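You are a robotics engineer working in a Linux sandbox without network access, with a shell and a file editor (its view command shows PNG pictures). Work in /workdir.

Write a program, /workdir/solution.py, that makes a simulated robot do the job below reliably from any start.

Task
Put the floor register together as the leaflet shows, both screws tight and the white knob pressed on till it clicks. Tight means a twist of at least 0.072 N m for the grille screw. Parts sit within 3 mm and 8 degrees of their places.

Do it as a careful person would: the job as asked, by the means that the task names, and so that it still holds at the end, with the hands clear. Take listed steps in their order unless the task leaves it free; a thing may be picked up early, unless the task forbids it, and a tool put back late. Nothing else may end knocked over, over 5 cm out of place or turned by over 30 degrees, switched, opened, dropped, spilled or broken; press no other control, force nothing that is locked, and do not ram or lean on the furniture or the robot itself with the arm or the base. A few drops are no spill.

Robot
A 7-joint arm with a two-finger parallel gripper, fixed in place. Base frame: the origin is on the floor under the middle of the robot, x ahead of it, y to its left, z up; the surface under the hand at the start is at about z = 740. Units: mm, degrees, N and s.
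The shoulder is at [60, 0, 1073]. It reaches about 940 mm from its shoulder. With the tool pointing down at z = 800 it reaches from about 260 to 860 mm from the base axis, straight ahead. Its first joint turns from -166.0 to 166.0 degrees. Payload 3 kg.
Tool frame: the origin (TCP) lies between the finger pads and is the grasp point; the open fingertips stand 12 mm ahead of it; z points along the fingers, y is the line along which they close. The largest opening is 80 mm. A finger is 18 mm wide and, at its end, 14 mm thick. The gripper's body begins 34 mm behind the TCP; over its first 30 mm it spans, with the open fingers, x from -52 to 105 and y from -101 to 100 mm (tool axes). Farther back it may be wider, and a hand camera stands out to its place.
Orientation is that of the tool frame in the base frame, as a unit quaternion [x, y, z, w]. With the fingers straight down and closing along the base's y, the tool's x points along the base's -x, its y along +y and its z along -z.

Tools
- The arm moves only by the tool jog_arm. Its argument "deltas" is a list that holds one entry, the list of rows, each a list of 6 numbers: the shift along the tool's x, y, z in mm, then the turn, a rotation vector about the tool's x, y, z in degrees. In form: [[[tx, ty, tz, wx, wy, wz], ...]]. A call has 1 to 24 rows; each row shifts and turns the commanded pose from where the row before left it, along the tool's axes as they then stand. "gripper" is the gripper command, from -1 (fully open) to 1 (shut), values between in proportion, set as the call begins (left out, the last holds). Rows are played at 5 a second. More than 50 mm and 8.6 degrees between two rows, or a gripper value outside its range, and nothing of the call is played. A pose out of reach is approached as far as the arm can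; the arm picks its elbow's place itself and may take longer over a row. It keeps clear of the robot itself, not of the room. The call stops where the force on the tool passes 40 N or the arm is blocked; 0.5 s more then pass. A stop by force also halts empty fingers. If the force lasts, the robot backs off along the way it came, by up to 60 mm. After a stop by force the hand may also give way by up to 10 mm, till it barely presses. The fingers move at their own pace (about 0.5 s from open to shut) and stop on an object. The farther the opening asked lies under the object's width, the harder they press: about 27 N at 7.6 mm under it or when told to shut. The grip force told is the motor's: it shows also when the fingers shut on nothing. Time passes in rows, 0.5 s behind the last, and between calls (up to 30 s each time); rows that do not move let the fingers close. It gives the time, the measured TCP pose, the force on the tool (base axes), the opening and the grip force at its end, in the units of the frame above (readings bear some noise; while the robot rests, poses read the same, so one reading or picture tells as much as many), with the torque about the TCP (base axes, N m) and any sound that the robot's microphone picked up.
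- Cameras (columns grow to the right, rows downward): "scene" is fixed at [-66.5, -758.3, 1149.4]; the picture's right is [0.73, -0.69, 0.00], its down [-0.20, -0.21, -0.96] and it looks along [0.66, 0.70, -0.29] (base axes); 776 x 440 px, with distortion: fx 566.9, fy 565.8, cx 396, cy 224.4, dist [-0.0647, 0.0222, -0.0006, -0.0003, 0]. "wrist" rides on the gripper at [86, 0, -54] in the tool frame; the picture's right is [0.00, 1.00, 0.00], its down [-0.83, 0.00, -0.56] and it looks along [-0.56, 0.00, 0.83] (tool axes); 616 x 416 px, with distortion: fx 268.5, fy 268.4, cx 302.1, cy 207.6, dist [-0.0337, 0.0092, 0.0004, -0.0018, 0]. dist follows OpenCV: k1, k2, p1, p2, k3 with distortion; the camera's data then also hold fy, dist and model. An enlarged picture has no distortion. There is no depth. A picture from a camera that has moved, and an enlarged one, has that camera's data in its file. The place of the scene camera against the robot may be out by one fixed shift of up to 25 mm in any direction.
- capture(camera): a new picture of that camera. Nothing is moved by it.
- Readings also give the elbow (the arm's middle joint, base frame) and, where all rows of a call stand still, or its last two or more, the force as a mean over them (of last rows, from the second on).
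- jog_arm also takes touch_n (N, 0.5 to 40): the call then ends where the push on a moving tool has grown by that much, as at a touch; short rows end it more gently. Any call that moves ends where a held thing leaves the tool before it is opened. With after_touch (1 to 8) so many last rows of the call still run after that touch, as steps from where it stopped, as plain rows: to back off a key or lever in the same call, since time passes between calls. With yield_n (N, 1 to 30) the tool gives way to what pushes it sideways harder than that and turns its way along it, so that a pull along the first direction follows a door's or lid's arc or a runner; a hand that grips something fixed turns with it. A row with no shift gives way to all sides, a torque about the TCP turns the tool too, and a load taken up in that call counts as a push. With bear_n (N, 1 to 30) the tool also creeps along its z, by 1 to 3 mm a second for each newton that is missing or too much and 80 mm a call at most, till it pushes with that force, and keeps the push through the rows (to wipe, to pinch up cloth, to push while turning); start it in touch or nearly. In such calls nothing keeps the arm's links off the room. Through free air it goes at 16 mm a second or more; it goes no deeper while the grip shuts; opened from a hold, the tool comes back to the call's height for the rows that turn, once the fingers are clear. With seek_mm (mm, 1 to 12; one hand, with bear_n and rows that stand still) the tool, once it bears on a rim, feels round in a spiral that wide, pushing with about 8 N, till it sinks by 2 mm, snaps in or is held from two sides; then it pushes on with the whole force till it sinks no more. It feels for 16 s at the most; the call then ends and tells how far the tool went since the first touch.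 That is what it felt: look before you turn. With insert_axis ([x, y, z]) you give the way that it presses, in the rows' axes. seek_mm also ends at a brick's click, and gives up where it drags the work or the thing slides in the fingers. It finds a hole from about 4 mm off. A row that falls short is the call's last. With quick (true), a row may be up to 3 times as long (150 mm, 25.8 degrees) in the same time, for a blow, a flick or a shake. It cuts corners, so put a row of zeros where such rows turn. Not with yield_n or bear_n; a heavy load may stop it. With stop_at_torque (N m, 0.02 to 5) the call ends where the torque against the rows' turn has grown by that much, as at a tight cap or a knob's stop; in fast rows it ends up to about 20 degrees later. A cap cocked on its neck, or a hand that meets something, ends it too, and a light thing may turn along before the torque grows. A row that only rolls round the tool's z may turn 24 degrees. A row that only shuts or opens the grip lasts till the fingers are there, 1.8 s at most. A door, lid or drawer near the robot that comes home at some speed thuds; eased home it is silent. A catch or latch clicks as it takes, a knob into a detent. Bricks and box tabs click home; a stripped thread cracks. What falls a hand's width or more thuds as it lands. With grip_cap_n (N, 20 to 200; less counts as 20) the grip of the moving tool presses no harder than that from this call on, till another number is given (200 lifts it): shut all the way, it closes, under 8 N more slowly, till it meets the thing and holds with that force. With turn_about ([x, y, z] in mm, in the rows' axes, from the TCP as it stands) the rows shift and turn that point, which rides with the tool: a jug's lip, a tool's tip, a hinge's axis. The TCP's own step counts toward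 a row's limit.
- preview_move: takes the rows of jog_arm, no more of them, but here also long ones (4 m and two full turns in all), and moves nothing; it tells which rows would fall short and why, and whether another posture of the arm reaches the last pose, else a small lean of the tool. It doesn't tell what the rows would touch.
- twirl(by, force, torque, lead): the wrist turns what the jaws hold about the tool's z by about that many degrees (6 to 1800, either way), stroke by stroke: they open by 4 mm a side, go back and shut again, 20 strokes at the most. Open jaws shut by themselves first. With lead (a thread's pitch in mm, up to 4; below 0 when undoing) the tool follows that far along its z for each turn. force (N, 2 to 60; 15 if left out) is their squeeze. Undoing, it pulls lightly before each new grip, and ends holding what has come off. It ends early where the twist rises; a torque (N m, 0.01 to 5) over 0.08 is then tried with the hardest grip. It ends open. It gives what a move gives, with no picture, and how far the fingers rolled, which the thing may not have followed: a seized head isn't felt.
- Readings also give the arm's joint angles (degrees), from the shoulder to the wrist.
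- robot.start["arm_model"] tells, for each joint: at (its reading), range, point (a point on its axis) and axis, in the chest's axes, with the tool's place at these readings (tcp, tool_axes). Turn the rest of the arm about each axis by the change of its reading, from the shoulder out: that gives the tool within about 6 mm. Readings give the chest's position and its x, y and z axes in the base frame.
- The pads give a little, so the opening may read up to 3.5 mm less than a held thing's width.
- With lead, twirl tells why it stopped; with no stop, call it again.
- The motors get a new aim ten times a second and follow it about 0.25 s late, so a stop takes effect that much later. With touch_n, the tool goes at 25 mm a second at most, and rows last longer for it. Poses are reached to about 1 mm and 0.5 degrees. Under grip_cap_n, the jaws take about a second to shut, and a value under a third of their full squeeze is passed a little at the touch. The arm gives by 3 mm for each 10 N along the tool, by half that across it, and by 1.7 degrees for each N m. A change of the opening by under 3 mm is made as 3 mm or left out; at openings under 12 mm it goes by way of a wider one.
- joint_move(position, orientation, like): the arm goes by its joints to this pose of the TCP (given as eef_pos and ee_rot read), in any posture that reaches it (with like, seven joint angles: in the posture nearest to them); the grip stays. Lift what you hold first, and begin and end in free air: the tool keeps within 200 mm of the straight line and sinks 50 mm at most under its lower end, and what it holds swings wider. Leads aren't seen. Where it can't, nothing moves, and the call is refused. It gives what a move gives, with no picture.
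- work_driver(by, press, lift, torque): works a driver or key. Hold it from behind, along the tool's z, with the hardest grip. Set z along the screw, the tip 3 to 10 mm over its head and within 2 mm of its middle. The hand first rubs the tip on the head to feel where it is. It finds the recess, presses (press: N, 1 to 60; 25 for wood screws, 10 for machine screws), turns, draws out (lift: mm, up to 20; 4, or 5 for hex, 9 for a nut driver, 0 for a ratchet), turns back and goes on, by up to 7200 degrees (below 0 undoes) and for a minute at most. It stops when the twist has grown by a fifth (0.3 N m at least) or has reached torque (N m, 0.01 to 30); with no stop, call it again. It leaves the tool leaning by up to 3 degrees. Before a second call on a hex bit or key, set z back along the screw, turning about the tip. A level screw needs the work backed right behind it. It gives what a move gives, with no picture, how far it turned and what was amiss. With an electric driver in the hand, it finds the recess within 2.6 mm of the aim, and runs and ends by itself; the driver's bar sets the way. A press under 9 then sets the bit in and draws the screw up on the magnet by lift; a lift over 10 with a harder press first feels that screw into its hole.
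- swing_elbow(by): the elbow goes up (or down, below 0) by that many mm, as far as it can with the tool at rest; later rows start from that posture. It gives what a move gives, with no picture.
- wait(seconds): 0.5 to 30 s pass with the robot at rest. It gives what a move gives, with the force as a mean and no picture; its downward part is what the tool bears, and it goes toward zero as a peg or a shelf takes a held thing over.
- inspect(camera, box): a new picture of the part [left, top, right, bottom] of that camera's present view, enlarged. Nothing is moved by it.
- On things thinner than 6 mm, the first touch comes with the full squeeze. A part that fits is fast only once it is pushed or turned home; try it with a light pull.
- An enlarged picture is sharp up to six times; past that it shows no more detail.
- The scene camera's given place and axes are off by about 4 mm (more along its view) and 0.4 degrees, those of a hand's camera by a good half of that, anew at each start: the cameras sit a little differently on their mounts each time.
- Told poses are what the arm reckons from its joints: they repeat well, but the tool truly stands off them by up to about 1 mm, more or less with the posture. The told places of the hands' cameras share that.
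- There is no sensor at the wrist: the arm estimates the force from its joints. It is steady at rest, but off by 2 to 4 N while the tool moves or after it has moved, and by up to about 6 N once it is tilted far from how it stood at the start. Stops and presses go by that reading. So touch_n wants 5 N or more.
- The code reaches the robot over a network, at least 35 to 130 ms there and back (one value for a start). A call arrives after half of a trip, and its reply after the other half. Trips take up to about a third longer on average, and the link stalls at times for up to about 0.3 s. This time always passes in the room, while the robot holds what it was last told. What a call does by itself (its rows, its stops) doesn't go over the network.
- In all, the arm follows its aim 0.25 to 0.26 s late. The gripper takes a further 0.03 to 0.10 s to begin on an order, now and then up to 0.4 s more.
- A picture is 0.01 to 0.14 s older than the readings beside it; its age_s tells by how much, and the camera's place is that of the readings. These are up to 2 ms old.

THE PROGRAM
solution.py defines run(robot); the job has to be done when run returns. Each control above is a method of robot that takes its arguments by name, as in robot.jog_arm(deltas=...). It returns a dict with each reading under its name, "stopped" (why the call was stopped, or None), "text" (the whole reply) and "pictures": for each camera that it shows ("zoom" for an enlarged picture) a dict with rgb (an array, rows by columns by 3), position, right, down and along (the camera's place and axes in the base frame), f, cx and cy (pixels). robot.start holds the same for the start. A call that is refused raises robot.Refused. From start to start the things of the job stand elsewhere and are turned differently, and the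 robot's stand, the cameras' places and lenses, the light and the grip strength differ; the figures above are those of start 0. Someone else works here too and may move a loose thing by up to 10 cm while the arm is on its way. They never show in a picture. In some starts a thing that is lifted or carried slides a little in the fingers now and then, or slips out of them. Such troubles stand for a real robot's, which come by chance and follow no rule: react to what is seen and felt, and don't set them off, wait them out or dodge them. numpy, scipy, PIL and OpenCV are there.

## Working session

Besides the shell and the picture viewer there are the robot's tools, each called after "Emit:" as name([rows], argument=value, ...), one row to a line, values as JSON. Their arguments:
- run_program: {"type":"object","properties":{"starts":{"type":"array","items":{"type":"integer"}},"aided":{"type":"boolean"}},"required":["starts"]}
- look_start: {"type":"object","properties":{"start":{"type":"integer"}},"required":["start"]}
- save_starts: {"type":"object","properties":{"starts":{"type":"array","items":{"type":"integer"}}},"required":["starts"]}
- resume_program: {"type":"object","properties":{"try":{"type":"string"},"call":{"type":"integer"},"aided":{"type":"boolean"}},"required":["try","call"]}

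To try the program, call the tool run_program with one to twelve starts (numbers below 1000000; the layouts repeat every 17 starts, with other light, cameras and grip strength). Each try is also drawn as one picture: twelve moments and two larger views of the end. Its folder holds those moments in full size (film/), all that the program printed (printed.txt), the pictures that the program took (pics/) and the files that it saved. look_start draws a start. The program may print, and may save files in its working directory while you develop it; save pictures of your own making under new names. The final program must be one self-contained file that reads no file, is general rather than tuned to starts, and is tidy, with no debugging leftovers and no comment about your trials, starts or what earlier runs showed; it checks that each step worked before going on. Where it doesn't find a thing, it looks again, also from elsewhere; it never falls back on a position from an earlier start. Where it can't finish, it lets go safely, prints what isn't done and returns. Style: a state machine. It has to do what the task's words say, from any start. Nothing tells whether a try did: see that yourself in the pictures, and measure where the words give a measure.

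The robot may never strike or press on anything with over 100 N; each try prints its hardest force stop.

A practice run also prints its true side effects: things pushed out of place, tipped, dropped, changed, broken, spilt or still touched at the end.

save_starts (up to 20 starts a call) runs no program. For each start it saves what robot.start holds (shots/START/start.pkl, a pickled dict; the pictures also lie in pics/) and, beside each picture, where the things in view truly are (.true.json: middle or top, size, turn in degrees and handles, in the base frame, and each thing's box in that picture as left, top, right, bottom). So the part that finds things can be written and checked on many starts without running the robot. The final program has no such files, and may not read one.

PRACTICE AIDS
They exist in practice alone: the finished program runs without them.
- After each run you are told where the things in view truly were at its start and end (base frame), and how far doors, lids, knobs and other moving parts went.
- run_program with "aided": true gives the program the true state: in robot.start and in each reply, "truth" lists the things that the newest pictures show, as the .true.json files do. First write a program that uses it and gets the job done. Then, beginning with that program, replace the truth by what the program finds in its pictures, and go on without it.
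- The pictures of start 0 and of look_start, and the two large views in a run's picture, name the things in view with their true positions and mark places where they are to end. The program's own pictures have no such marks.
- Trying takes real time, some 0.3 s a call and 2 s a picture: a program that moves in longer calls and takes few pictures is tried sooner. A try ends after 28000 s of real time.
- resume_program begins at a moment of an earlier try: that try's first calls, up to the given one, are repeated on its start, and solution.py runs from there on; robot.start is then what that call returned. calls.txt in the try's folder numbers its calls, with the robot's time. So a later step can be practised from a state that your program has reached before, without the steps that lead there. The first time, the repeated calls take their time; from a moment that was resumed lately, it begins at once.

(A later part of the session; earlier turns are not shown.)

```bash
cd /workdir; cat dev/p0_base.py dev/p1_vision.py dev/p2_parts.py
```

```text
"""Assembles a floor register: louvers, tie bar, grille, two screws and the slide knob.

All lengths are mm and all angles degrees. Poses are 4x4 matrices; a part's pose has its origin
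under the part's middle and x along the register's length.
"""
import collections
import contextlib
import functools
import itertools
import math
from typing import NamedTuple

import cv2
import numpy as np
from scipy.spatial.transform import Rotation

TABLE = 740.0
UP = np.array([0.0, 0.0, 1.0])


class Trouble(Exception):
    """A step went wrong in a way that a fresh look may mend."""


class OutOfReach(Trouble):
    """The arm fell short of a pose."""


# ---------------------------------------------------------------- geometry

def unit(v):
    v = np.asarray(v, float)
    return v / np.maximum(np.linalg.norm(v, axis=-1, keepdims=True), 1e-9)


def wrap(angle, period=360.0):
    return (angle + period / 2) % period - period / 2


def turn(vector):
    """Rotation matrix of a rotation vector."""
    return cv2.Rodrigues(np.radians(np.asarray(vector, float)))[0]


def turn_vector(rot):
    return Rotation.from_matrix(rot).as_rotvec(degrees=True)


def turn_z(angle):
    return turn([0, 0, angle])


def turn_onto(a, b):
    """The shortest rotation that takes direction a to direction b."""
    a, b = unit(a), unit(b)
    axis = np.cross(a, b)
    if np.linalg.norm(axis) < 1e-8:
        axis = np.cross(a, [0.6, 0.8, 0.0])
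    return turn(unit(axis) * angle_between(a, b))


def angle_between(a, b):
    return math.degrees(math.acos(np.clip(unit(a) @ unit(b), -1, 1)))


def heading(v):
    return math.degrees(math.atan2(v[1], v[0]))


def make_pose(position, rot=None):
    pose = np.eye(4)
    pose[:3, 3] = position
    if rot is not None:
        pose[:3, :3] = rot
    return pose


def flat_pose(x, y, yaw, z=TABLE):
    return make_pose([x, y, z], turn_z(yaw))


def inverse(pose):
    return make_pose(-pose[:3, :3].T @ pose[:3, 3], pose[:3, :3].T)


def apply(pose, points):
    return np.asarray(points, float) @ pose[:3, :3].T + pose[:3, 3]


def shifted(pose, shift):
    return make_pose(pose[:3, 3] + shift, pose[:3, :3])


def raised(pose, height):
    return shifted(pose, height * UP)


def nudged(pose, step):
    """The pose after a shift and a turn, both in its own axes."""
    return pose @ make_pose(step[:3], turn(step[3:6]))


def offset(pose, other):
    """The step that nudges pose to other."""
    relative = inverse(pose) @ other
    return np.r_[relative[:3, 3], turn_vector(relative[:3, :3])]


def yaw_of(pose):
    return heading(pose[:3, 0])


def meeting(rays, near):
    """The point nearest to all (origin, direction) rays; near settles what they leave open."""
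    across = [np.eye(3) - np.outer(ray, ray) for _, ray in rays]
    return np.linalg.solve(sum(across) + 1e-3 * np.eye(3),
                           sum(a @ eye for a, (eye, _) in zip(across, rays)) + 1e-3 * near)


def hand_down(yaw, tilt=0.0, roll=0.0):
    """Fingers down, the camera looking toward yaw; tilt lifts the fingers that way."""
    return turn_z(yaw) @ turn([0, -tilt, 0]) @ turn([roll, 0, 0]) @ np.diag([-1.0, 1.0, -1.0])


def hand_yaw(pose):
    """The hand's yaw, unwrapped as the last joint reaches it."""
    middle = heading(pose[:3, 3]) + 45
    return middle + wrap(heading(pose[:3, 1]) - 90 - middle)


# ---------------------------------------------------------------- seeing

def box(x, y, z):
    """Corners of a box; each argument is a range, or a half width about zero."""
    spans = [s if isinstance(s, tuple) else (-s, s) for s in (x, y, z)]
    return np.array([[a, b, c] for a in spans[0] for b in spans[1] for c in spans[2]], float)


def drum(axis, profile, middle=(0, 0, 0), sides=24):
    """Corners of a round convex solid along an axis (0 to 2), from (place, radius) pairs."""
    angles = np.linspace(0, 2 * np.pi, sides, endpoint=False)
    rings = [np.stack([np.full(sides, float(at)), r * np.cos(angles), r * np.sin(angles)], 1)
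             for at, r in profile]
    return np.roll(np.concatenate(rings), axis, 1) + middle


def box_gaps(corners, points):
    """How far points lie from a box; below zero inside it."""
    beyond = np.abs(points - corners.mean(0)) - np.ptp(corners, axis=0) / 2
    return np.linalg.norm(np.maximum(beyond, 0), axis=-1) + np.minimum(beyond.max(-1), 0)


def sample(image, pixels):
    pixels = np.asarray(pixels, np.float32)
    grid = pixels.reshape(len(pixels), -1, 2)
    return cv2.remap(image, grid, None, cv2.INTER_LINEAR,
                     borderMode=cv2.BORDER_REPLICATE).reshape(pixels.shape[:-1])


def depth_in(polygon, pixels):
    """How far pixels lie inside a convex polygon; below zero outside."""
    sides = unit(np.roll(polygon, -1, 0) - polygon)
    away = pixels[:, None] - polygon
    return (sides[:, 0] * away[..., 1] - sides[:, 1] * away[..., 0]).min(1)


class Lens:
    """A camera at a pose whose axes are right, down and along."""

    def __init__(self, shot, pose):
        self.pose = pose
        self.focal = np.array([shot["f"], shot.get("fy", shot["f"])], float)
        self.centre = np.array([shot["cx"], shot["cy"]], float) - 0.5
        self.bend = np.array(shot.get("dist", np.zeros(5)), float)
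        self.size = np.array(shot["rgb"].shape[1::-1])

    @property
    def eye(self):
        return self.pose[:3, 3]

    def bent(self, flat):
        k1, k2, p1, p2, k3 = self.bend
        x, y = flat[..., 0], flat[..., 1]
        r2 = np.minimum(x * x + y * y, 4.0)
        swell = 1 + r2 * (k1 + r2 * (k2 + r2 * k3))
        return np.stack([x * swell + 2 * p1 * x * y + p2 * (r2 + 2 * x * x),
                         y * swell + 2 * p2 * x * y + p1 * (r2 + 2 * y * y)], -1)

    def flatten(self, points):
        local = apply(inverse(self.pose), points)
        return local[..., :2] / np.maximum(local[..., 2:], 1.0)

    def project(self, points):
        return self.bent(self.flatten(points)) * self.focal + self.centre

    def ray(self, pixel):
        seen = flat = (np.asarray(pixel, float) - self.centre) / self.focal
        for _ in range(5):
            flat = flat + seen - self.bent(flat)
        return unit(self.pose[:3, :3] @ np.r_[flat, 1.0])

    def on_level(self, pixel, z):
        ray = self.ray(pixel)
        return self.eye + ray * (z - self.eye[2]) / ray[2]

    def shows(self, pixels, margin=3):
        return np.all((pixels > margin) & (pixels < self.size - 1 - margin), -1)

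    def pixels_per_mm(self, point):
        return self.focal[0] / max(apply(inverse(self.pose), point)[2], 20.0)


class Picture(Lens):
    """A picture, with maps ("tones") in each of which one material is near 1 and wood near 0."""

    # Weights of the red-to-green and green-to-blue hues, and the lowest level.
    TONES = {"copper": (4.0, 0.0, -0.2), "red": (1.8, -1.3, -0.2), "brass": (-2.2, 2.0, -0.2),
             "pale": (-1.5, -4.5, -0.5), "sallow": (1.5, 4.5, -0.2)}

    def __init__(self, shot, pose, tint=(0.0, 0.0), hiders=()):
        super().__init__(shot, pose)
        self.logs = np.log(cv2.GaussianBlur(shot["rgb"].astype(np.float32), (0, 0), 0.7) + 6)
        self.tint = tint
        self.hiders = list(hiders)
        self.tones = {}

    def hues(self):
        return self.logs[..., 0] - self.logs[..., 1], self.logs[..., 1] - self.logs[..., 2]

    def tone(self, name):
        if name not in self.tones:
            if name in ("dark", "steel", "bright"):
                light = np.exp(self.logs).mean(2)
                level = (1 - light / np.percentile(light, 80)) * (-2.5 if name == "bright" else 1.2)
                level = np.clip(level, -0.4, 1.2)
            elif name == "black":
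                level = self.tone("dark") - np.clip(self.tone("dark"), 0, 1) * np.clip(
                    cv2.GaussianBlur(self.tone("copper"), (0, 0), 1), 0, 1)
            elif name == "grey":
                level = self.tone("pale") + 0.8 * np.clip(self.tone("dark"), 0, 0.6)
            elif name == "shade":
                level = -1.2 * self.logs.mean(2)
            elif name == "lit red":
                red, green = np.exp(self.logs[..., 0]), np.exp(self.logs[..., 1])
                level = 1.2 * np.log(np.clip(3 * (red - green), 0, red) + 10)
            elif name == "white":
                level = 2.2 * self.logs[..., 2]
            else:
                *weights, lowest = self.TONES[name]
                level = np.clip(sum(weight * (hue - base) for weight, hue, base
                                    in zip(weights, self.hues(), self.tint)), lowest, 1.2)
                if name == "pale":
                    level = np.minimum(level, np.maximum(2 * (0.75 - self.tone("dark")), -0.1))
            self.tones[name] = level.astype(np.float32)
        return self.tones[name]

    def speck(self, tone, point, reach, areas):
        """The middle pixel of the patch of a tone, of such an area, that is nearest the point."""
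        scale = self.pixels_per_mm(point)
        patches = cv2.GaussianBlur(self.tone(tone), (0, 0), 0.4 * scale) * self.free_mask([]) > 0.7
        _, _, stats, middles = cv2.connectedComponentsWithStats(patches.astype(np.uint8))
        found = [(np.linalg.norm(middle - self.project(point)) / scale, tuple(middle))
                 for middle, area in zip(middles[1:], stats[1:, cv2.CC_STAT_AREA] / scale ** 2)
                 if areas[0] < area < areas[1]]
        return np.array(min(found)[1]) if found and min(found)[0] < reach else None

    def hull(self, points):
        flat = self.flatten(points)
        order = cv2.convexHull(flat.astype(np.float32), returnPoints=False)[:, 0]
        return flat[order], order

    def hidden(self, points, solids, margin):
        """Which points fall within so many pixels of the solids' images."""
        flat = self.flatten(points)
        hidden = np.zeros(len(flat), bool)
        for solid in solids:
            hidden |= depth_in(self.hull(solid)[0], flat) > -margin / self.focal[0]
        return hidden

    def free_mask(self, hiders):
        mask = np.ones(self.size[::-1], np.float32)
        for solid in self.hiders + list(hiders):
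            ring = solid[self.hull(solid)[1]]
            corners = self.project(np.linspace(ring, np.roll(ring, -1, 0), 6, axis=1))
            cv2.fillPoly(mask, [np.clip(corners, -9000, 9000).reshape(-1, 2).astype(np.int32)], 0.0)
        return mask


class Shape:
    """A part as convex solids, each with its tone (None where a solid only hides others)."""

    def __init__(self, *solids, sharp=None):
        self.solids = solids
        self.sharp = sharp
        self.corners = np.concatenate([corners for _, corners in solids])
        self.middle = (self.corners.min(0) + self.corners.max(0)) / 2

    def placed(self, pose):
        return [apply(pose, corners) for _, corners in self.solids]

    def outline(self, picture, pose, hiders):
        """Per tone: points of the visible outline (part's axes), their pixels and normals."""
        placed = self.placed(pose)
        for index, (tone, corners) in enumerate(self.solids):
            if tone is None:
                continue
            ring = corners[picture.hull(placed[index])[1]]
            ring = np.r_[ring, ring[:1]]
            lengths = np.linalg.norm(np.diff(picture.flatten(apply(pose, ring)), axis=0), axis=1)
            run = np.r_[0, np.cumsum(np.minimum(lengths * picture.focal[0], 1500))]
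            marks = np.arange(1.0, run[-1] - 0.3, max(3.0, run[-1] / 400))
            if len(marks) < 4:
                continue
            points, ahead = (np.stack([np.interp(at, run, ring[:, k]) for k in range(3)], 1)
                             for at in (marks, marks + 0.2))
            world = apply(pose, points)
            pixels = picture.project(world)
            along = unit(picture.project(apply(pose, ahead)) - pixels)
            keep = picture.shows(pixels) & ~picture.hidden(world, picture.hiders + hiders, 3)
            keep &= ~picture.hidden(world, placed[:index] + placed[index + 1:], 1)
            if self.sharp:
                keep &= self.sharp(points)
            if keep.any():
                yield tone, points[keep], pixels[keep], along[keep, ::-1] * [1, -1]


def find_edges(tone, pixels, normals, reach, blur):
    """Along each normal: where the tone falls most, and by how much."""
    pitch = max(0.5, blur / 2)
    span = int(math.ceil(reach / pitch))
    steps = np.arange(-span - 4, span + 5) * pitch
    levels = sample(tone, pixels[:, None] + steps[:, None] * normals[:, None])
    falls = (levels[:, 1:-5] + levels[:, 2:-4] - levels[:, 4:-2] - levels[:, 5:-1]) / 2
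    steps = steps[3:-3]
    best = 1 + np.argmax((falls * (1 - 0.4 * (steps / steps[-1]) ** 2))[:, 1:-1], 1)
    before, peak, after = (falls[np.arange(len(falls)), best + k] for k in (-1, 0, 1))
    nudge = np.clip((after - before) / np.maximum(2 * (2 * peak - before - after), 1e-6), -1, 1)
    return steps[best] + nudge * pitch, peak


class Fit(NamedTuple):
    pose: np.ndarray
    score: float
    count: int


def fit_shape(shape, pictures, guess, spread, reach, hiders=(), slack=0.4):
    """Moves a shape until its outline lies on the pictures' edges.

    spread tells how far each of the six coordinates may be off the guess (0: not at all), reach
    how far the edges are sought. The score is the share of the outline that meets an edge.
    """
    spread = np.array(spread, float)
    free = np.flatnonzero(spread)
    step = np.zeros(6)
    met = np.zeros(0)
    for share in (1, 1, 0.6, 0.4, 0.25, 0.15, 0, 0):
        pose = nudged(guess, step)
        probes = [nudged(guess, step + 0.01 * np.eye(6)[k]) for k in free]
        rows = []
        for picture in pictures:
            scale = picture.pixels_per_mm(apply(pose, shape.middle))
            close = max(1.0, slack * scale)
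            near = max(2 * close, share * reach * scale)
            for tone, points, pixels, normals in shape.outline(picture, pose, list(hiders)):
                gaps, falls = find_edges(picture.tone(tone), pixels, normals, near,
                                         max(near / 6, min(close, 2.0)))
                slopes = [((picture.project(apply(probe, points)) - pixels) * normals).sum(1) * 100
                          for probe in probes]
                rows.append(np.column_stack([gaps / close, falls, np.full(len(gaps), near / close)]
                                            + [slope / close for slope in slopes]))
        if not rows:
            return Fit(guess, 0.0, 0)
        rows = np.concatenate(rows)
        gaps, falls, near, slopes = rows[:, 0], rows[:, 1], rows[:, 2], rows[:, 3:]
        trust = np.clip(falls / 0.3 - 0.2, 0, 1) * 200 / max(len(gaps), 50)
        change = np.zeros(len(free))
        for width in (0.6, 0.4, 0.25, 0.25):
            weights = trust / (1 + ((gaps - slopes @ change) / (near * width)) ** 2) ** 2
            stiff = spread[free] ** -2
            change = np.linalg.solve((slopes.T * weights) @ slopes + np.diag(stiff),
                                     slopes.T @ (weights * gaps) - stiff * step[free])
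        step[free] += change
        met = (np.abs(gaps - slopes @ change) < 1) & (falls > 0.12)
    return Fit(nudged(guess, step), float(met.mean()), len(met))


def best_fit(fits):
    return max(fits, key=lambda fit: fit.score, default=Fit(None, 0.0, 0))


def carve(pictures, tone, points, widest, hiders):
    """Those of the points that have the tone in every picture, in a patch no wider than widest."""
    middle = points.mean(0)
    for picture in pictures:
        level = picture.tone(tone)
        size = int(widest * picture.pixels_per_mm(middle))
        level = level - np.maximum(cv2.morphologyEx(level, cv2.MORPH_OPEN, np.ones((size, size))), 0)
        toned = cv2.dilate(level, np.ones((3, 3))) * picture.free_mask(hiders) > 0.55
        pixels = picture.project(points)
        shown = picture.shows(pixels)
        columns, rows = np.rint(pixels[shown]).astype(int).T
        points = points[shown][toned[rows, columns]]
    return points


def line_through(points, radius, length, chance):
    """The ends of the stretch of line that most points lie near, and which points these are."""
    first, second = points[chance.integers(len(points), size=(2, 400))][:, :, None]
    away, along = points - (first + second) / 2, unit(second - first + 0.1)
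    near = (np.linalg.norm(np.cross(away, along), axis=-1) < radius) & (
        np.abs((away * along).sum(-1)) < 0.6 * length)
    near = near[near.sum(1).argmax()]
    middle = points[near].mean(0)
    along = np.linalg.svd(points[near] - middle, full_matrices=False)[2][0]
    return middle + np.outer(np.percentile((points[near] - middle) @ along, (1, 99)), along), near


def outline_contrast(shape, pictures, spots, rot):
    """For each spot: how much darker a shape of flat polygons is just inside than just outside."""
    pairs = []
    for _, corners in shape.solids:
        edge = np.concatenate(np.linspace(corners, np.roll(corners, -1, 0), 4)[:-1])
        inward = 8 * unit(corners.mean(0) - edge)
        pairs.append(np.stack([edge + inward, edge - inward], 1))
    points = spots[:, None, None] + np.concatenate(pairs) @ rot.T
    total, count = 0.0, 20.0
    for picture in pictures:
        pixels = picture.project(points)
        seen = np.all((sample(picture.free_mask([]), pixels) > 0.99) & picture.shows(pixels), -1)
        shades = sample(cv2.GaussianBlur(picture.tone("shade"), (0, 0), 1.5), pixels)
        total = total + (np.clip(shades[..., 0] - shades[..., 1], -0.4, 0.4) * seen).sum(1)
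        count = count + seen.sum(1)
    return total / count


class Plan:
    """Pictures laid flat on a level rectangle: area is a pose, half its half sizes."""

    def __init__(self, pictures, area, half, pitch, hiders=()):
        self.pictures, self.area, self.pitch = pictures, area, pitch
        axes = [np.arange(-h, h + pitch / 2, pitch) for h in half]
        self.grid = apply(area, np.stack(np.meshgrid(*axes, [0.0]), -1)[:, :, 0])
        self.pixels = [picture.project(self.grid) for picture in pictures]
        self.weights = np.array([
            (sample(picture.free_mask(hiders), pixels) > 0.99) * picture.shows(pixels, 1)
            * unit(picture.eye - self.grid)[..., 2] ** 4 * picture.pixels_per_mm(area[:3, 3])
            for picture, pixels in zip(pictures, self.pixels)])
        self.seen = self.weights.max(0) > 0

    def lay(self, images):
        layers = np.array([sample(image, pixels) for image, pixels in zip(images, self.pixels)])
        return np.take_along_axis(layers, self.weights.argmax(0)[None], 0)[0] * self.seen

    def stencil(self, solids, yaw, band):
        """A kernel: the mean inside the solids less that in a band round them."""
        flats = [(corners @ turn_z(yaw).T)[:, :2] / self.pitch for corners in solids]
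        half = (np.abs(np.concatenate(flats)).max(0) + band / self.pitch).astype(int) + 2
        inside = np.zeros(2 * half[::-1] + 1, np.uint8)
        for flat in flats:
            cv2.fillConvexPoly(inside, cv2.convexHull(((flat + half) * 8).astype(np.int32)), 1, shift=3)
        gap = cv2.distanceTransform(1 - inside, cv2.DIST_L2, 3) * self.pitch
        around = (gap > self.pitch) & (gap <= self.pitch + band)
        return (inside / inside.sum() - around / around.sum()).astype(np.float32)

    def search(self, shape, yaws, band, apart, most, least):
        """The best matches of a shape lying flat, as (pose of the level, score)."""
        names = sorted({tone for tone, _ in shape.solids if tone})
        tones = {name: np.clip(self.lay([p.tone(name) for p in self.pictures]), -0.3, 1)
                 for name in names}
        best = np.full(self.seen.shape, -1.0, np.float32)
        best_yaw = np.zeros(self.seen.shape)
        for yaw in yaws:
            score = np.min([
                cv2.filter2D(tones[name], -1, borderType=cv2.BORDER_CONSTANT, kernel=self.stencil(
                    [corners for tone, corners in shape.solids if tone == name], yaw, band))
                for name in names], 0)
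            best_yaw[score > best] = yaw
            best = np.maximum(best, score)
        matches = []
        while len(matches) < most and best.max() > least:
            row, column = np.unravel_index(best.argmax(), best.shape)
            pose = flat_pose(*self.grid[row, column, :2], yaw_of(self.area) + best_yaw[row, column])
            matches.append((pose, float(best[row, column])))
            cv2.ellipse(best, (int(column), int(row)), (np.ones(2) * apart / self.pitch).astype(int),
                        best_yaw[row, column], 0, 360, -1.0, -1)
        return matches


# ---------------------------------------------------------------- the parts

def both_sides(tone, corners, axis):
    return (tone, corners), (tone, corners * np.where(np.arange(3) == axis, -1, 1))


RIM_HEIGHT = 56.0
FRAME = Shape(("dark", box(153, 55, (0, 55.2))), ("dark", box(173, 14, (53, 55.2))),
              sharp=lambda points: points[:, 2] > 52.5)
FRAME_RIM = Shape(*[("black", corners) for _, corners in FRAME.solids], sharp=FRAME.sharp)
FRAME_WALLS = Shape(*both_sides("dark", box(153, (46, 55), (0, RIM_HEIGHT)), 1),
                    *both_sides("dark", box((145, 153), 55, (0, RIM_HEIGHT)), 0))
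LOUVER = Shape(("brass", drum(1, [(-51, 2.6), (51, 2.6)], (-17.1, 0, 2.5))),
               ("pale", box((-15, 20), 44.2, (0, 1.2))), (None, box(8.5, 6.5, (0, 21))))
BLADE = Shape(("pale", box(17.5, 44.2, (0, 1.2))))
ROD = Shape(LOUVER.solids[0], LOUVER.solids[2])
BAR = Shape(("red", box(138, 2, (1, 19))), ("red", box(7.5, 2, (18, 42.7))),
            ("red", box(2.5, 2, (42, 54))))
BAR_BACK = Shape(*BAR.solids, sharp=lambda points: points[:, 2] > 17)
STEM_END = Shape(("lit red", box(2.9, 2, (53, 53.1))))
GRILLE = Shape(*both_sides("copper", box(174.5, (47, 68.8), (7, 11)), 1),
               *both_sides("copper", box(146, (47, 50), (2, 11)), 1),
               *both_sides("copper", box((143.8, 174.5), 68.8, (7, 11)), 0),
               *both_sides("copper", box(31, (4.1, 11), (8, 11)), 1),
               *both_sides("copper", box((30, 146), 5.3, (6.5, 11)), 0),
               *both_sides("copper", box((30.2, 34), 47, (7, 11)), 0))
GRILLE_RIM = Shape(("copper", box(174.3, 68.7, (7, 11))))
KNOB = Shape(("pale", drum(2, [(17.8, 8.05), (18, 8)])))
KNOB_FOOT = Shape(("pale", drum(2, [(0, 9.6), (14, 9.6)], sides=48)),
                  sharp=lambda points: points[:, 2] < 0.2)
KNOB_BODY = Shape(("white", drum(2, [(0, 9.95), (14.2, 10), (18, 7.6)], sides=48)))
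# A screw's origin is the middle of its head; x runs toward its tip.
SCREW = Shape(("brass", drum(0, [(-2, 3.5), (-0.8, 4.4), (2, 4.4)])),
              ("brass", drum(0, [(2, 2.3), (16.9, 2.3), (18, 1.7)])))
HEAD = Shape(SCREW.solids[0])
CROWN = Shape(SCREW.solids[0], sharp=lambda points: points[:, 0] < 0)
HOLE = Shape(("shade", drum(2, [(-0.55, 3.0), (-0.5, 3.0)])))
SCREW_LIE = (0, 0, 4.4, 0, 9, 0)
# The driver's origin is the point of its axis where it is gripped; x runs toward its tip.
DRIVER = Shape(("brass", drum(0, [(-25, 5.1), (-22, 12.2), (-17, 16), (-10, 16.2)])),
               ("dark", drum(0, [(-10, 16.2), (27, 16.5), (53.5, 11.6)])),
               ("brass", drum(0, [(53.5, 11.6), (71, 12.8), (76, 10)])),
               ("steel", drum(0, [(76, 2.7), (173.5, 2.7), (178.5, 0.8)])))
DRIVER_LIE = (0, 0, 16.2, 0, 1.8, 0)
DRIVER_CAPS = Shape(DRIVER.solids[0], DRIVER.solids[2],
                    sharp=lambda points: np.abs(points[:, 0] - 22) > 32.5)
BIT = Shape((None, drum(0, [(-100, 2.7), (-16, 2.7)])),
            ("shade", drum(0, [(-15, 2.95), (-8, 2.95), (0, 0.4)])))
TIPS = {"screw": 18.0, "driver": 178.5, "knob": 0.0}
BLOCK = Shape(("sallow", box(45, 18, (0, 19))))
# The leaflet is known by the four drawings in its lower row; its origin is under its front edge.
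LEAFLET_LEAN = make_pose([0, 0, 0], turn([-26.7, 0, 0]))
LEAFLET = Shape(*[("shade", apply(LEAFLET_LEAN, [[x, 0, up] for x, up in drawing])) for drawing in (
    ((-195, 62), (-112, 38), (-103, 68), (-186, 89)), ((-99, 12), (2, 12), (2, 74), (-99, 97)),
    ((9, 76), (88, 50), (99, 80), (18, 101)), ((107, 52), (197, 52), (197, 88), (107, 88)))])


def fingertips(width):
    """The rounded ends of both fingers, in the tool's axes."""
    side = [(8.5, -9), (8.5, 8), (7.6, 11.1), (5.6, 12.3), (3, 12.5)]
    tip = np.array([[s * x, y, z] for x, z in side for s in (1, -1)
                    for y in (width / 2, width / 2 + 11)])
    return [tip, tip * [1, -1, 1]]


def finger_solids(width):
    """All of the fingers that can hide something from the wrist camera."""
    pad = box(9, (width / 2, width / 2 + 15), (-10, 12.5))
    shank = box(11, (width / 2, width / 2 + 27), (-36, -9))
    return [solid * [1, side, 1] for solid in (pad, shank) for side in (1, -1)]


def skin(corners, pitch):
    """Points all over the faces of a box."""
    low, high = corners.min(0), corners.max(0)
    counts = np.ceil((high - low) / pitch).astype(int) + 1
    shares = np.stack(np.meshgrid(*[np.linspace(0, 1, n) for n in counts]), -1).reshape(-1, 3)
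    return low + shares[np.any((shares == 0) | (shares == 1), 1)] * (high - low)


@functools.lru_cache(maxsize=None)
def hand_skin(width):
    """Points over the fingers, the gripper's body, its plug, the camera and the wrist."""
    inner = width / 2
    finger = np.concatenate([skin(box(6, (inner, inner + 14), (9, 12.5)), 4),
                             skin(box(8.5, (inner, inner + 14), (-9, 10)), 4),
                             skin(box(10, (inner + 2, inner + 19), (-20, -9)), 6),
                             skin(box(11, (inner + 2, inner + 27), (-34, -20)), 7)])
    return np.concatenate([finger, finger * [1, -1, 1],
                           skin(box(22, 101, (-48, -34)), 8), skin(box(27, 101, (-68, -48)), 12),
                           skin(box(32, 101, (-130, -68)), 16),
                           skin(box((-52, -32), 20, (-95, -46)), 10),
                           skin(box((68, 108), 20, (-80, -37)), 10),
                           skin(box((32, 70), 20, (-90, -55)), 14),
                           skin(box(55, 55, (-290, -130)), 28)])


# The room that each kind of thing takes, as boxes in its own axes.
BULK = {
    "frame": [box(153, 55, (0, RIM_HEIGHT)), box(173, 14, (0, RIM_HEIGHT)),
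              box(115, 75, (0, 12)), box(175, 30, (0, 12))],
    "leaflet": [box(212, (-2, 120), (0, 300))],
    "wall": [box((-900, -585), (30, 200), (0, 1200))],
    "grille": [box(175, 69, (0, 11))],
    "tie bar": [box(138, 2, (0, 20)), box(8, 2, (0, 54))],
    "stand": [box(122, 20, (0, 18))],
    "driver": [box((-24, 81), 17, 17), box((81, 180), 4, 4)],
    "louver": [box((-20, -14), 51, (0, 5.2)), box((-15, 20), 44.5, (0, 1.5)), box(8, 6, (0, 21))],
    "knob": [box(10, 10, (0, 18))],
    "block": [box(46, 19, (0, 19))],
    "screw": [box((-2, 18), 4.5, 4.5)],
    "head": [box(5, 5, (0, 9))],
}
BULK["fitted louver"] = BULK["louver"]
TABLE_TOP = box((-575, 555), (-272, 395), 999)
HOLLOWS = {"frame": box(150, 49, 500), "grille": box(30, 47, 500)}
```

```bash
cd /workdir; cat dev/p3_arm.py; sed -n 1,260p dev/p4_job.py
```

```text
# ---------------------------------------------------------------- arm and camera

def way(start, goal, step, turn_step=8.0, fewest=0.5):
    """Poses from start to goal; the hand turns the way that its last joint allows."""
    swing = hand_yaw(goal) - hand_yaw(start)
    if np.linalg.norm(offset(start, goal)[3:]) < 30:
        swing = wrap(swing)
    lean = turn_vector(start[:3, :3].T @ turn_z(-swing) @ goal[:3, :3])
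    shift = goal[:3, 3] - start[:3, 3]
    count = math.ceil(max(np.linalg.norm(shift) / step, math.hypot(swing, np.linalg.norm(lean))
                          * (1.4 if abs(swing) > 5 < np.linalg.norm(lean) else 1) / turn_step, fewest))
    return [make_pose(start[:3, 3] + shift * share,
                      turn_z(swing * share) @ start[:3, :3] @ turn(lean * share))
            for share in np.arange(1, count + 1) / count]


class Arm:
    """Moves the tool. pose is where it stands, aim where it was last sent."""

    def __init__(self, robot):
        self.robot = robot
        self.sounds = []
        self.caution = 1.0
        self.take(robot.start)
        self.aim = self.pose
        self.wrist_range = robot.start["arm_model"]["range"][6]
        chest = np.array(robot.start["chest position"], float)
        self.shoulder = chest + robot.start["arm_model"]["point"][1] @ np.array(
            robot.start["chest axes"], float)

    def take(self, reply):
        self.reply = reply
        self.pose = make_pose(reply["eef_pos"], Rotation.from_quat(reply["ee_rot"]).as_matrix())
        self.width = float(reply["grip_width"])
        if reply.get("heard"):
            self.sounds.append(str(reply["heard"]))

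    @property
    def height(self):
        return self.pose[2, 3] - TABLE

    def strain(self, pose):
        """0 for a pose that is easy to reach; above 1 for one that is likely out of reach."""
        fingers = pose[:3, 2]
        back = self.shoulder - (pose[:3, 3] - 207 * fingers)
        back -= 88 * unit(back - (back @ fingers) * fingers)
        stretch = np.linalg.norm(back)
        twist = abs(hand_yaw(pose) - heading(pose[:3, 3]) - 45)
        slope = math.acos(min(1, (stretch ** 2 + 48200) / (786 * stretch))) + math.asin(back[2] / stretch)
        bend = math.degrees(slope + math.atan2(-fingers[:2] @ unit(back[:2]), -fingers[2]))
        return self.caution * max(0, (stretch - 670) / 44, (300 - stretch) / 80, (twist - 125) / 31,
                                  (bend - 98) / 27)

    def play(self, poses, **options):
        """Runs through the poses and tells why it stopped early, or None."""
        for first in range(0, len(poses), 24):
            chunk = [self.aim] + poses[first:first + 24]
            rows = [offset(a, b).tolist() for a, b in zip(chunk, chunk[1:])]
            self.take(self.robot.jog_arm(deltas=[rows], **options))
            self.aim = chunk[-1]
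            if self.reply["stopped"]:
                self.aim = self.pose
                return self.reply["stopped"]
        return None

    def rest(self, seconds=0.5):
        self.take(self.robot.wait(seconds=seconds))

    def go(self, *goals, step=40.0, turn_step=8.0, **options):
        """Through free air to the goals, one after the other."""
        poses = [self.aim]
        for goal in goals:
            poses += way(poses[-1], goal, step, turn_step)
        stopped = self.play(poses[1:] + poses[-1:] * 2, **options)
        if stopped:
            raise Trouble(f"the arm stopped: {stopped}")
        miss = offset(self.pose, self.aim)
        if np.linalg.norm(miss[:3]) > 5 or np.linalg.norm(miss[3:]) > 2.5:
            self.aim = self.pose
            if np.linalg.norm(miss[:3]) > 15 or np.linalg.norm(miss[3:]) > 5:
                raise OutOfReach("the arm did not reach its pose")

    def settle(self, goal, within=(0.7, 0.5, 0.8), tries=4, **options):
        """Goes to a near goal and corrects until the readings agree with it."""
        self.go(goal, step=10, **options)
        for _ in range(tries):
            miss = offset(self.pose, goal)
            if np.all(np.abs(miss[:3]) < within) and np.linalg.norm(miss[3:]) < 0.4:
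                break
            self.go(nudged(self.aim, miss), step=10, **options)

    def feel(self, shift, force=8.0, step=1.5):
        """Moves by shift unless the tool meets something; tells whether it did."""
        stopped = self.play(way(self.aim, shifted(self.aim, shift), step), touch_n=force)
        if stopped and self.slipped():
            raise Trouble(f"the arm stopped: {stopped}")
        return bool(stopped)

    def slipped(self):
        return "left the tool" in str(self.reply["stopped"])

    def do(self, control, **options):
        """Runs a control that moves the arm by itself, and gives what it told."""
        self.take(getattr(self.robot, control)(**options))
        self.aim = self.pose
        return self.reply["text"]

    def unwind(self):
        """Rolls the hand until its last joint is well clear of its stops."""
        excess = self.reply["joint angles"][6] - np.mean(self.wrist_range)
        roll = np.clip(excess, -100, 100) - excess
        self.play([nudged(self.aim, [0, 0, 0, 0, 0, roll * share])
                   for share in (0.2, 0.4, 0.6, 0.8, 1, 1, 1)])

    def rise(self, height, step=12.0):
        self.go(raised(self.aim, height), step=step)

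    def grip(self, width):
        self.play([self.aim] * 3, gripper=float(np.clip(1 - width / 40, -1, 1)))
        return self.width


class Camera:
    """The wrist camera. mount is its pose in the tool's axes."""

    def __init__(self, robot, arm):
        self.robot, self.arm = robot, arm
        self.shot = robot.start["pictures"]["wrist"]
        self.mount = inverse(arm.pose) @ self.told_pose(self.shot)
        self.roll = np.eye(3)
        self.tint = (0.0, 0.0)

    @staticmethod
    def told_pose(shot):
        axes = np.stack([shot["right"], shot["down"], shot["along"]], 1)
        return make_pose(shot["position"], Rotation.from_matrix(axes).as_matrix())

    def shoot(self, points):
        """The whole view, or an enlarged part of it that holds the points."""
        if points is not None:
            lens = Lens(self.shot, self.arm.pose @ self.mount)
            pixels = np.clip(lens.project(points), 0, lens.size)
            low, high = pixels.min(0), pixels.max(0)
            size = lens.size * max(1 / 6, np.max((high - low) / lens.size))
            corner = np.clip((low + high - size) / 2, 0, lens.size - size)
            if size[0] < 0.9 * lens.size[0]:
                window = [int(v) for v in np.r_[corner, corner + size]]
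                return self.robot.inspect(camera="wrist", box=window), "zoom"
        return self.robot.capture(camera="wrist"), "wrist"

    def take(self, points=None):
        self.arm.rest()
        reply, name = self.shoot(points)
        shot, hand = reply["pictures"][name], self.arm.pose
        pose = make_pose(apply(hand, self.mount[:3, 3]), self.told_pose(shot)[:3, :3] @ self.roll)
        return Picture(shot, pose, self.tint,
                       [apply(hand, solid) for solid in finger_solids(self.arm.width)])

    def calibrate(self, least):
        """Finds the camera's place on the hand from the open fingertips; tells whether it did."""
        width, mount = self.arm.width, self.mount
        picture = self.take(apply(self.arm.pose, box(14, width / 2 + 12, (-9, 17))))
        picture.pose, picture.hiders = np.eye(4), []

        def near_pads(points):
            points = apply(mount, points)
            return (np.abs(points[:, 1]) < width / 2 + 8) & (points[:, 2] > -6)

        tips = Shape(*[("dark", apply(inverse(mount), tip)) for tip in fingertips(width)],
                     sharp=near_pads)
        fit = fit_shape(tips, [picture], np.eye(4), (3, 3, 4, 0, 0, 0.3), 4, slack=0.25)
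        if fit.score > least:
            self.mount = mount @ inverse(fit.pose)
            self.roll = self.roll @ fit.pose[:3, :3].T
        return fit.score > least

    def vantage(self, target, distance, yaw, elevation):
        """The hand's pose from which the camera looks at the target."""
        ahead = angle_between(self.mount[:3, 2], UP)
        rot = hand_down(yaw, 90 - ahead - elevation)
        return make_pose(target - rot @ (self.mount[:3, 3] + distance * self.mount[:3, 2]), rot)


# ---------------------------------------------------------------- the bench

class Thing:
    def __init__(self, kind, pose):
        self.kind, self.pose = kind, pose
        self.setbacks = 0

    @property
    def place(self):
        return self.pose[:3, 3]

    def boxes(self):
        pose = self.pose @ LEAFLET_LEAN if self.kind == "leaflet" else self.pose
        return [(pose, corners) for corners in BULK[self.kind]]

    def solids(self, margin=0.0):
        return [apply(pose, corners + margin * np.sign(corners - corners.mean(0)))
                for pose, corners in self.boxes()]

    def gaps(self, points):
        return np.min([box_gaps(corners, apply(inverse(pose), points))
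                       for pose, corners in self.boxes()], 0)

    def distance(self, points, hollow=False):
        """The least distance of the points from this thing; below zero inside it."""
        gaps = self.gaps(points)
        if hollow and self.kind in HOLLOWS:
            gaps = np.maximum(gaps, -box_gaps(HOLLOWS[self.kind], apply(inverse(self.pose), points)))
        return float(gaps.min())


class Bench:
    """What is known to stand on the table. pose lies under the frame, y away from the robot."""

    def __init__(self, pose):
        self.pose = pose
        self.things = [Thing("wall", pose)]

    def at(self, x, y, z=0.0):
        return apply(self.pose, [x, y, z])

    def bears(self, points):
        """Which points lie over the table."""
        return box_gaps(TABLE_TOP, apply(inverse(self.pose), points)) < 0

    def all(self, kind):
        return [thing for thing in self.things if thing.kind == kind]

    def add(self, kind, pose):
        self.things.append(Thing(kind, pose))
        return self.things[-1]

    def forget(self, *things):
        self.things = [thing for thing in self.things if thing not in things]

    def hiders(self, but=(), margin=0.0):
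        return [solid for thing in self.things if thing not in but and thing.kind != "wall"
                for solid in thing.solids(margin)]

    def hides(self, point, eye):
        """Whether the register or the leaflet stands in the line of sight to a point outside it."""
        sights = [thing.gaps(np.linspace(point, eye, 60)) for thing in self.things
                  if thing.kind in ("frame", "grille", "leaflet")]
        return any(gaps[0] > 0 and gaps.min() < min(gaps[0] - 1, 6) for gaps in sights)

    def level_under(self, point):
        """The height of the surface that a small thing at this point rests on."""
        level = TABLE
        for solid in self.hiders(self.all("screw")):
            outline = cv2.convexHull(solid[:, :2].astype(np.float32))[:, 0]
            if solid[:, 2].max() < point[2] - 1 and depth_in(outline, point[None, :2])[0] > -3:
                level = max(level, solid[:, 2].max())
        return level

    def room(self, hand, width, but=(), load=(), spare=0.0):
        """The free room round the hand and its load, 40 at most; spare lifts fingers and load."""
        local = hand_skin(2 * math.ceil(width / 2))
        points = apply(hand, local)
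        fingers = local[:, 2] > -15
        points[fingers, 2] += spare
        room = min(40.0, points[~fingers, 2].min() - TABLE)
        if len(load):
            points = np.r_[points, apply(hand, load) + spare * UP]
            room = min(room, points[:, 2].min() - TABLE)
        for thing in self.things:
            if thing not in but:
                corners = np.concatenate(thing.solids())
                reach = max(room, 0)
                near = points[np.all((points > corners.min(0) - reach) & (points < corners.max(0) + reach), 1)]
                if len(near):
                    room = min(room, thing.distance(near, hollow=True))
        return room

    def way_round(self, start, goal, margin):
        """The corners of a short way that keeps from over the register as far as it can."""
        ends = apply(inverse(self.pose), [start, goal])[:, :2]
        half = np.array([175, 69]) + margin
        posts = [[x, -half[1]] for x in (-half[0], half[0], *ends[:, 0])] + [half, half * [-1, 1]]

        def cost(corners):
            points = np.linspace(corners[:-1], corners[1:], 40)
            over = np.all(np.abs(points) < half - 1, -1).mean(0)
            return np.linalg.norm(np.diff(corners, axis=0), axis=1) @ (1 + 5 * over) + 20 * len(corners)

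        corners = min((np.array([ends[0], *via, ends[1]]) for count in (0, 1, 2)
                       for via in itertools.permutations(posts, count)
                       if count < 2 or min(via[0][1], via[1][1]) < 0), key=cost)
        return np.array([self.at(x, y)[:2] for x, y in corners])


# ---------------------------------------------------------------- finding and handling things

class Sought(NamedTuple):
    """How a kind of thing is sought: by which mark at which level, and how it lies from there."""
    shape: Shape
    mark: Shape
    level: float
    yaws: range
    apart: tuple
    least: float
    lies: tuple = ((0, 0, 0, 0, 0, 0),)


class Long(NamedTuple):
    """A long thing in any attitude shows its tone within radius of its spine's x axis."""
    shape: Shape
    tone: str
    spine: np.ndarray
    length: float
    radius: float
    spins: tuple


class Grip(NamedTuple):
    """Where a thing can be pinched: the point, the line along which, and its width there."""
    point: tuple
    across: tuple
    width: float
    cost: float = 0.0


SOUGHT = {
    "grille": Sought(GRILLE, GRILLE, 11, range(0, 180, 2), (250, 100), 0.35),
    "tie bar": Sought(BAR, BAR, 22, range(0, 180, 2), (250, 30), 0.25, ((0, 0, 5, 0, 0, 0),)),
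    "driver": Sought(DRIVER_CAPS, DRIVER, 16, range(0, 360, 3), (40, 40), 0.12, (DRIVER_LIE,)),
    "louver": Sought(LOUVER, BLADE, 1, range(0, 180, 4), (30, 80), 0.2,
                     ((-2.5, 0, 0, 0, 0, 0), (2.5, 0, 0, 0, 0, 180))),
    "knob": Sought(KNOB, KNOB, 17, range(1), (30, 30), 0.3),
    "screw": Sought(SCREW, SCREW, 6, range(0, 360, 30), (25, 25), 0.3),
    "block": Sought(BLOCK, BLOCK, 15, range(0, 180, 6), (70, 40), 0.23),
}
SPINS = tuple(range(0, 360, 30))
LONG = {
    "louver": [Long(LOUVER, "brass", make_pose([-17.1, 0, 2.5], turn_z(90)), 102, 7, SPINS),
               Long(LOUVER, "grey", make_pose([2.5, 0, 0.6], turn_z(90)), 88, 22, SPINS)],
    "tie bar": [Long(BAR, "red", make_pose([0, 0, 12]), 276, 16, SPINS)],
    "grille": [Long(GRILLE, "copper", make_pose([0, 0, 9]), 350, 80, (0, 10, -10, 20, -20, 32, -32))],
    "driver": [Long(DRIVER_CAPS, "brass", make_pose([25.5, 0, 0]), 101, 22, (0,))],
}
GRIPS = {
    "louver": [Grip((0, 0, 14), (0, 1, 0), 12), Grip((0, 0, 14), (1, 0, 0), 16, 1)]
    + [Grip((0, y, 1.5), (1, 0, 0), 39.5, 3) for y in (-26, 26)]
    + [Grip((x, y, 1), (0, 0, 1), 3, 3) for x in (-14, 14) for y in (-26, 26)],
    "tie bar": [Grip((0, 0, 36), (0, 1, 0), 4), Grip((0, 0, 49), (1, 0, 0), 5.5),
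                Grip((0, 0, 34), (1, 0, 0), 15, 6)],
    "grille": [Grip((0, 0, 8), (0, 1, 0), 22)],
    "driver": [Grip((x, 0, 0), (0, 1, 0), 32, abs(x - 22) / 8) for x in (4, 22)],
    "knob": [Grip((0, 0, 8), (0, 1, 0), 19.5), Grip((0, 0, 9), (0, 0, 1), 18, 2)],
}
LAYING_TURNS = np.array([hand_down(0, tilt, roll) for tilt in range(-46, 43, 2) for roll in range(-14, 15, 2)])
ROUND_ABOUT = {"driver": (1, 0, 0), "knob": (0, 0, 1)}
# How far a load keeps from the open register until it has to go over it.
BERTH = {"louver": 78, "screw": 30, "knob": 30}
FLAT = (8, 8, 0, 0, 0, 8)
TIP_REACH = 12.5
CLEARANCE = 22.0


class Hands:
    """Looking, moving, picking up and putting down; the job's steps build on these.

    held is the thing in the fingers, with its pose in the tool's axes. stray is a thing that was
    let go or lost and has not been seen since, with the pose that it is thought to have.
    """

    def __init__(self, robot):
        self.robot = robot
        self.arm = Arm(robot)
        self.camera = Camera(robot, self.arm)
        self.bench = None
        self.calibrated = False
        self.surveys = itertools.count()
        self.chance = np.random.default_rng(0)
        self.held, self.stray = None, None
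        self.home, self.widths = None, None

    # -- moving

    def load(self):
        """Points over the held thing, in the tool's axes."""
        if self.held is None:
            return ()
        return apply(self.held.pose, np.concatenate([skin(b, 10) for b in BULK[self.held.kind]]))

    def clear_level(self, pose, opening, load):
        """(level, room): the lowest level, from this pose up, with room to spare, or with most."""
        rooms = {}
        for lift in (0, 8, 16, 28, 40, 55, 70, 90, 115, 150, 200, 270, 350):
            rooms[lift] = self.bench.room(raised(pose, lift), opening, load=load)
            if rooms[lift] >= CLEARANCE:
                break
        lift = max(rooms, key=lambda lift: rooms[lift] - lift / 100)
        return pose[2, 3] + lift, rooms[lift]

    def route(self, stops, opening, step):
        """(poses, least room) over whatever stands between the stops; a load goes no higher than need be."""
        poses, load = [stops[0].copy()], self.load()
        for start, goal in zip(stops, stops[1:]):
            corners = np.array([start[:2, 3], goal[:2, 3]])
            if self.held and self.held.kind in BERTH:
                corners = self.bench.way_round(start[:3, 3], goal[:3, 3], BERTH[self.held.kind])
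            run = np.r_[0, np.cumsum(np.linalg.norm(np.diff(corners, axis=0), axis=1) + 0.1)]
            leg = way(start, goal, math.inf, 7.5, fewest=run[-1] / (step - 2))
            for pose, at in zip(leg, np.linspace(0, run[-1], len(leg) + 1)[1:]):
                pose[:2, 3] = [np.interp(at, run, corners[:, axis]) for axis in (0, 1)]
            poses += leg
        if self.held:
            for pose in poses:
                pose[2, 3] = min(stops[0][2, 3], stops[-1][2, 3])
        levels, rooms = zip(*[self.clear_level(pose, opening, load) for pose in poses])
        for index, pose in enumerate(poses):
            pose[2, 3] = max(levels[max(0, index - 1):index + 2])
        return poses, min(rooms[1:])

    def open_air(self, pose):
        """This pose, moved to where nothing tall stands near."""
        x, _, z = apply(inverse(self.bench.pose), pose[:3, 3])
        return make_pose(self.bench.at(np.clip(x, -280, 280), -110, z), pose[:3, :3])

    def travel(self, goal, width=None):
        """To the goal; where something tall is in the way, the hand turns in the open."""
        arm = self.arm
        opening, step = max(arm.width, width or 0), 28 if self.held else 40
        if self.bench.room(goal, opening, load=self.load()) < -1:
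            raise Trouble("no room for the hand")
        poses, room = self.route([arm.aim, goal], opening, step)
        if room < 10:
            detour = self.route([arm.aim, self.open_air(arm.aim), self.open_air(goal), goal], opening, step)
            poses, room = detour if detour[1] > room + 2 else (poses, room)
        if room < 2:
            raise Trouble("no free way for the hand")
        options = {} if width is None else {"gripper": 1 - width / 40}
        arm.go(*poses, goal, step=step, **options)

    def untangle(self):
        """After falling short of a pose: back to an easy posture, and plan with more care."""
        arm = self.arm
        arm.caution = min(1.2 * arm.caution, 1.8)
        if self.bench and not self.held:
            place = self.open_air(raised(arm.aim, 220 - arm.height))[:3, 3]
            with contextlib.suppress(OutOfReach):
                self.travel(make_pose(place, hand_down(heading(place) + 45)))
        arm.do("swing_elbow", by=400)

    def cheapest(self, offers, but=(), least_room=1.5, spare=0.0, load=()):
        """Of (cost, pose, opening, ...) offers, the best for cost, free room and easy reach."""
        best, least = None, np.inf
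        for offer in sorted(offers, key=lambda offer: offer[0]):
            strain = self.arm.strain(offer[1])
            cost = offer[0] + 6 * strain ** 2
            if strain < 1 and cost < least:
                room = self.bench.room(offer[1], offer[2], but, load, spare)
                cost += 0.06 * max(0, 12 - room) ** 2
                if room >= least_room and cost < least:
                    best, least = (cost,) + offer[1:], cost
        return best

    def free_spots(self):
        spots = [self.bench.at(x, y) for x in range(-440, 441, 55) for y in range(-170, 101, 45)]
        return [spot for spot in spots
                if min(thing.distance(spot[None]) for thing in self.bench.things) > 50]

    # -- looking

    def face(self, target, distance, yaw=None, elevation=80, width=None):
        """Takes the camera to look at the target from about that side."""
        yaw = heading(target) if yaw is None else yaw
        offers = []
        for aside, lower, farther in itertools.product(
                (0, 20, -20, 45, -45, 90, -90, 135, -135, 180), (0, 10, 20, 32, -12), (1, 1.3, 1.7)):
            hand = self.camera.vantage(target, distance * farther, yaw + aside, elevation - lower)
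            if self.arm.strain(hand) < 0.7:
                hidden = self.bench.hides(target, apply(hand, self.camera.mount[:3, 3]))
                offers.append((abs(aside) / 20 + abs(lower) / 8 + (farther - 1) * 8 + 9 * hidden,
                               hand, max(self.arm.width, width or 0)))
        best = self.cheapest(offers, least_room=20)
        if best is None:
            raise OutOfReach("no place to look from")
        with contextlib.suppress(OutOfReach):
            self.travel(best[1], width)

    def snap(self, target, span):
        """An enlarged picture that reaches span to either side of the target."""
        lens = self.arm.pose @ self.camera.mount
        return self.camera.take(target + box(span, 0.6 * span, 0) @ lens[:3, :3].T)

    def view(self, target, distance, yaw=None, elevation=80, span=None, width=None):
        self.face(target, distance, yaw, elevation, width)
        return self.camera.take() if span is None else self.snap(target, span)

    def close_up(self, shape, pose, margin):
        """A picture of a shape from where the hand stands."""
        around = box(*[(low - margin, high + margin) for low, high
                       in zip(shape.corners.min(0), shape.corners.max(0))])
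        return self.camera.take(apply(pose, around))

    def lookouts(self, again):
        """Takes the camera over each part of the table in turn, the nearest first."""
        spots = [(-300, -120), (-420, 120), (0, 0), (400, 120), (300, -120)] if again else [
            (-370, -30), (0, 20), (370, -30)]
        while spots:
            spot = min(spots, key=lambda s: np.linalg.norm(self.bench.at(*s) - self.arm.pose[:3, 3]))
            spots.remove(spot)
            try:
                self.face(self.bench.at(*spot), 400 if again else 440,
                          yaw_of(self.bench.pose) + (110 if again else 90), 85, 4 if again else 80)
            except OutOfReach:
                continue
            yield spot

    def survey(self):
        """Pictures of the whole table, and in them the loose things that are not known yet."""
        bench = self.bench
        pictures = [self.camera.take() for _ in self.lookouts(again=next(self.surveys) % 2)]
        self.find_leaflet(pictures)
        for kind, count in self.wanted().items():
            if len(bench.all(kind)) < count:
                self.find(kind, count, pictures)

    def wanted(self):
        raise NotImplementedError

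    def find_leaflet(self, pictures):
        bench = self.bench
        known = bench.all("leaflet")
        spots = apply(bench.pose, list(itertools.product(range(-320, 321, 8), range(70, 300, 8), [0])))
        guesses = []
        for yaw in yaw_of(bench.pose) + np.arange(-30, 31, 3):
            contrast = outline_contrast(LEAFLET, pictures, spots, turn_z(yaw))
            guesses.append((contrast.max(), make_pose(spots[contrast.argmax()], turn_z(yaw))))
        guesses.sort(key=lambda guess: -guess[0])
        best = best_fit(fit_shape(LEAFLET, pictures, pose, FLAT, 8, slack=1.5) for _, pose in guesses[:3])
        if best.score > 0.35:
            bench.forget(*known)
            bench.add("leaflet", best.pose)
        elif not known:
            raise Trouble("the leaflet is not in sight")

    def find(self, kind, count, pictures):
        sought, bench = SOUGHT[kind], self.bench
        hiders = bench.hiders([t for t in bench.things if t.kind in ("stand", "screw")], 1)
        plan = Plan(pictures, nudged(bench.pose, [-10, 10, sought.level, 0, 0, 0]), (565, 285), 2,
                    hiders)
        matches = plan.search(sought.mark, sought.yaws, 7, sought.apart, count + 3, sought.least)
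        fits = [(fit_shape(sought.shape, pictures, nudged(pose, lie), FLAT, 8, hiders, 1.2), match)
                for pose, match in matches for lie in sought.lies]
        for fit, _ in sorted(fits, key=lambda pair: -pair[0].score * pair[1]):
            body = apply(fit.pose, sought.shape.middle + box(4, 4, 0) - sought.shape.middle[2] * UP)
```

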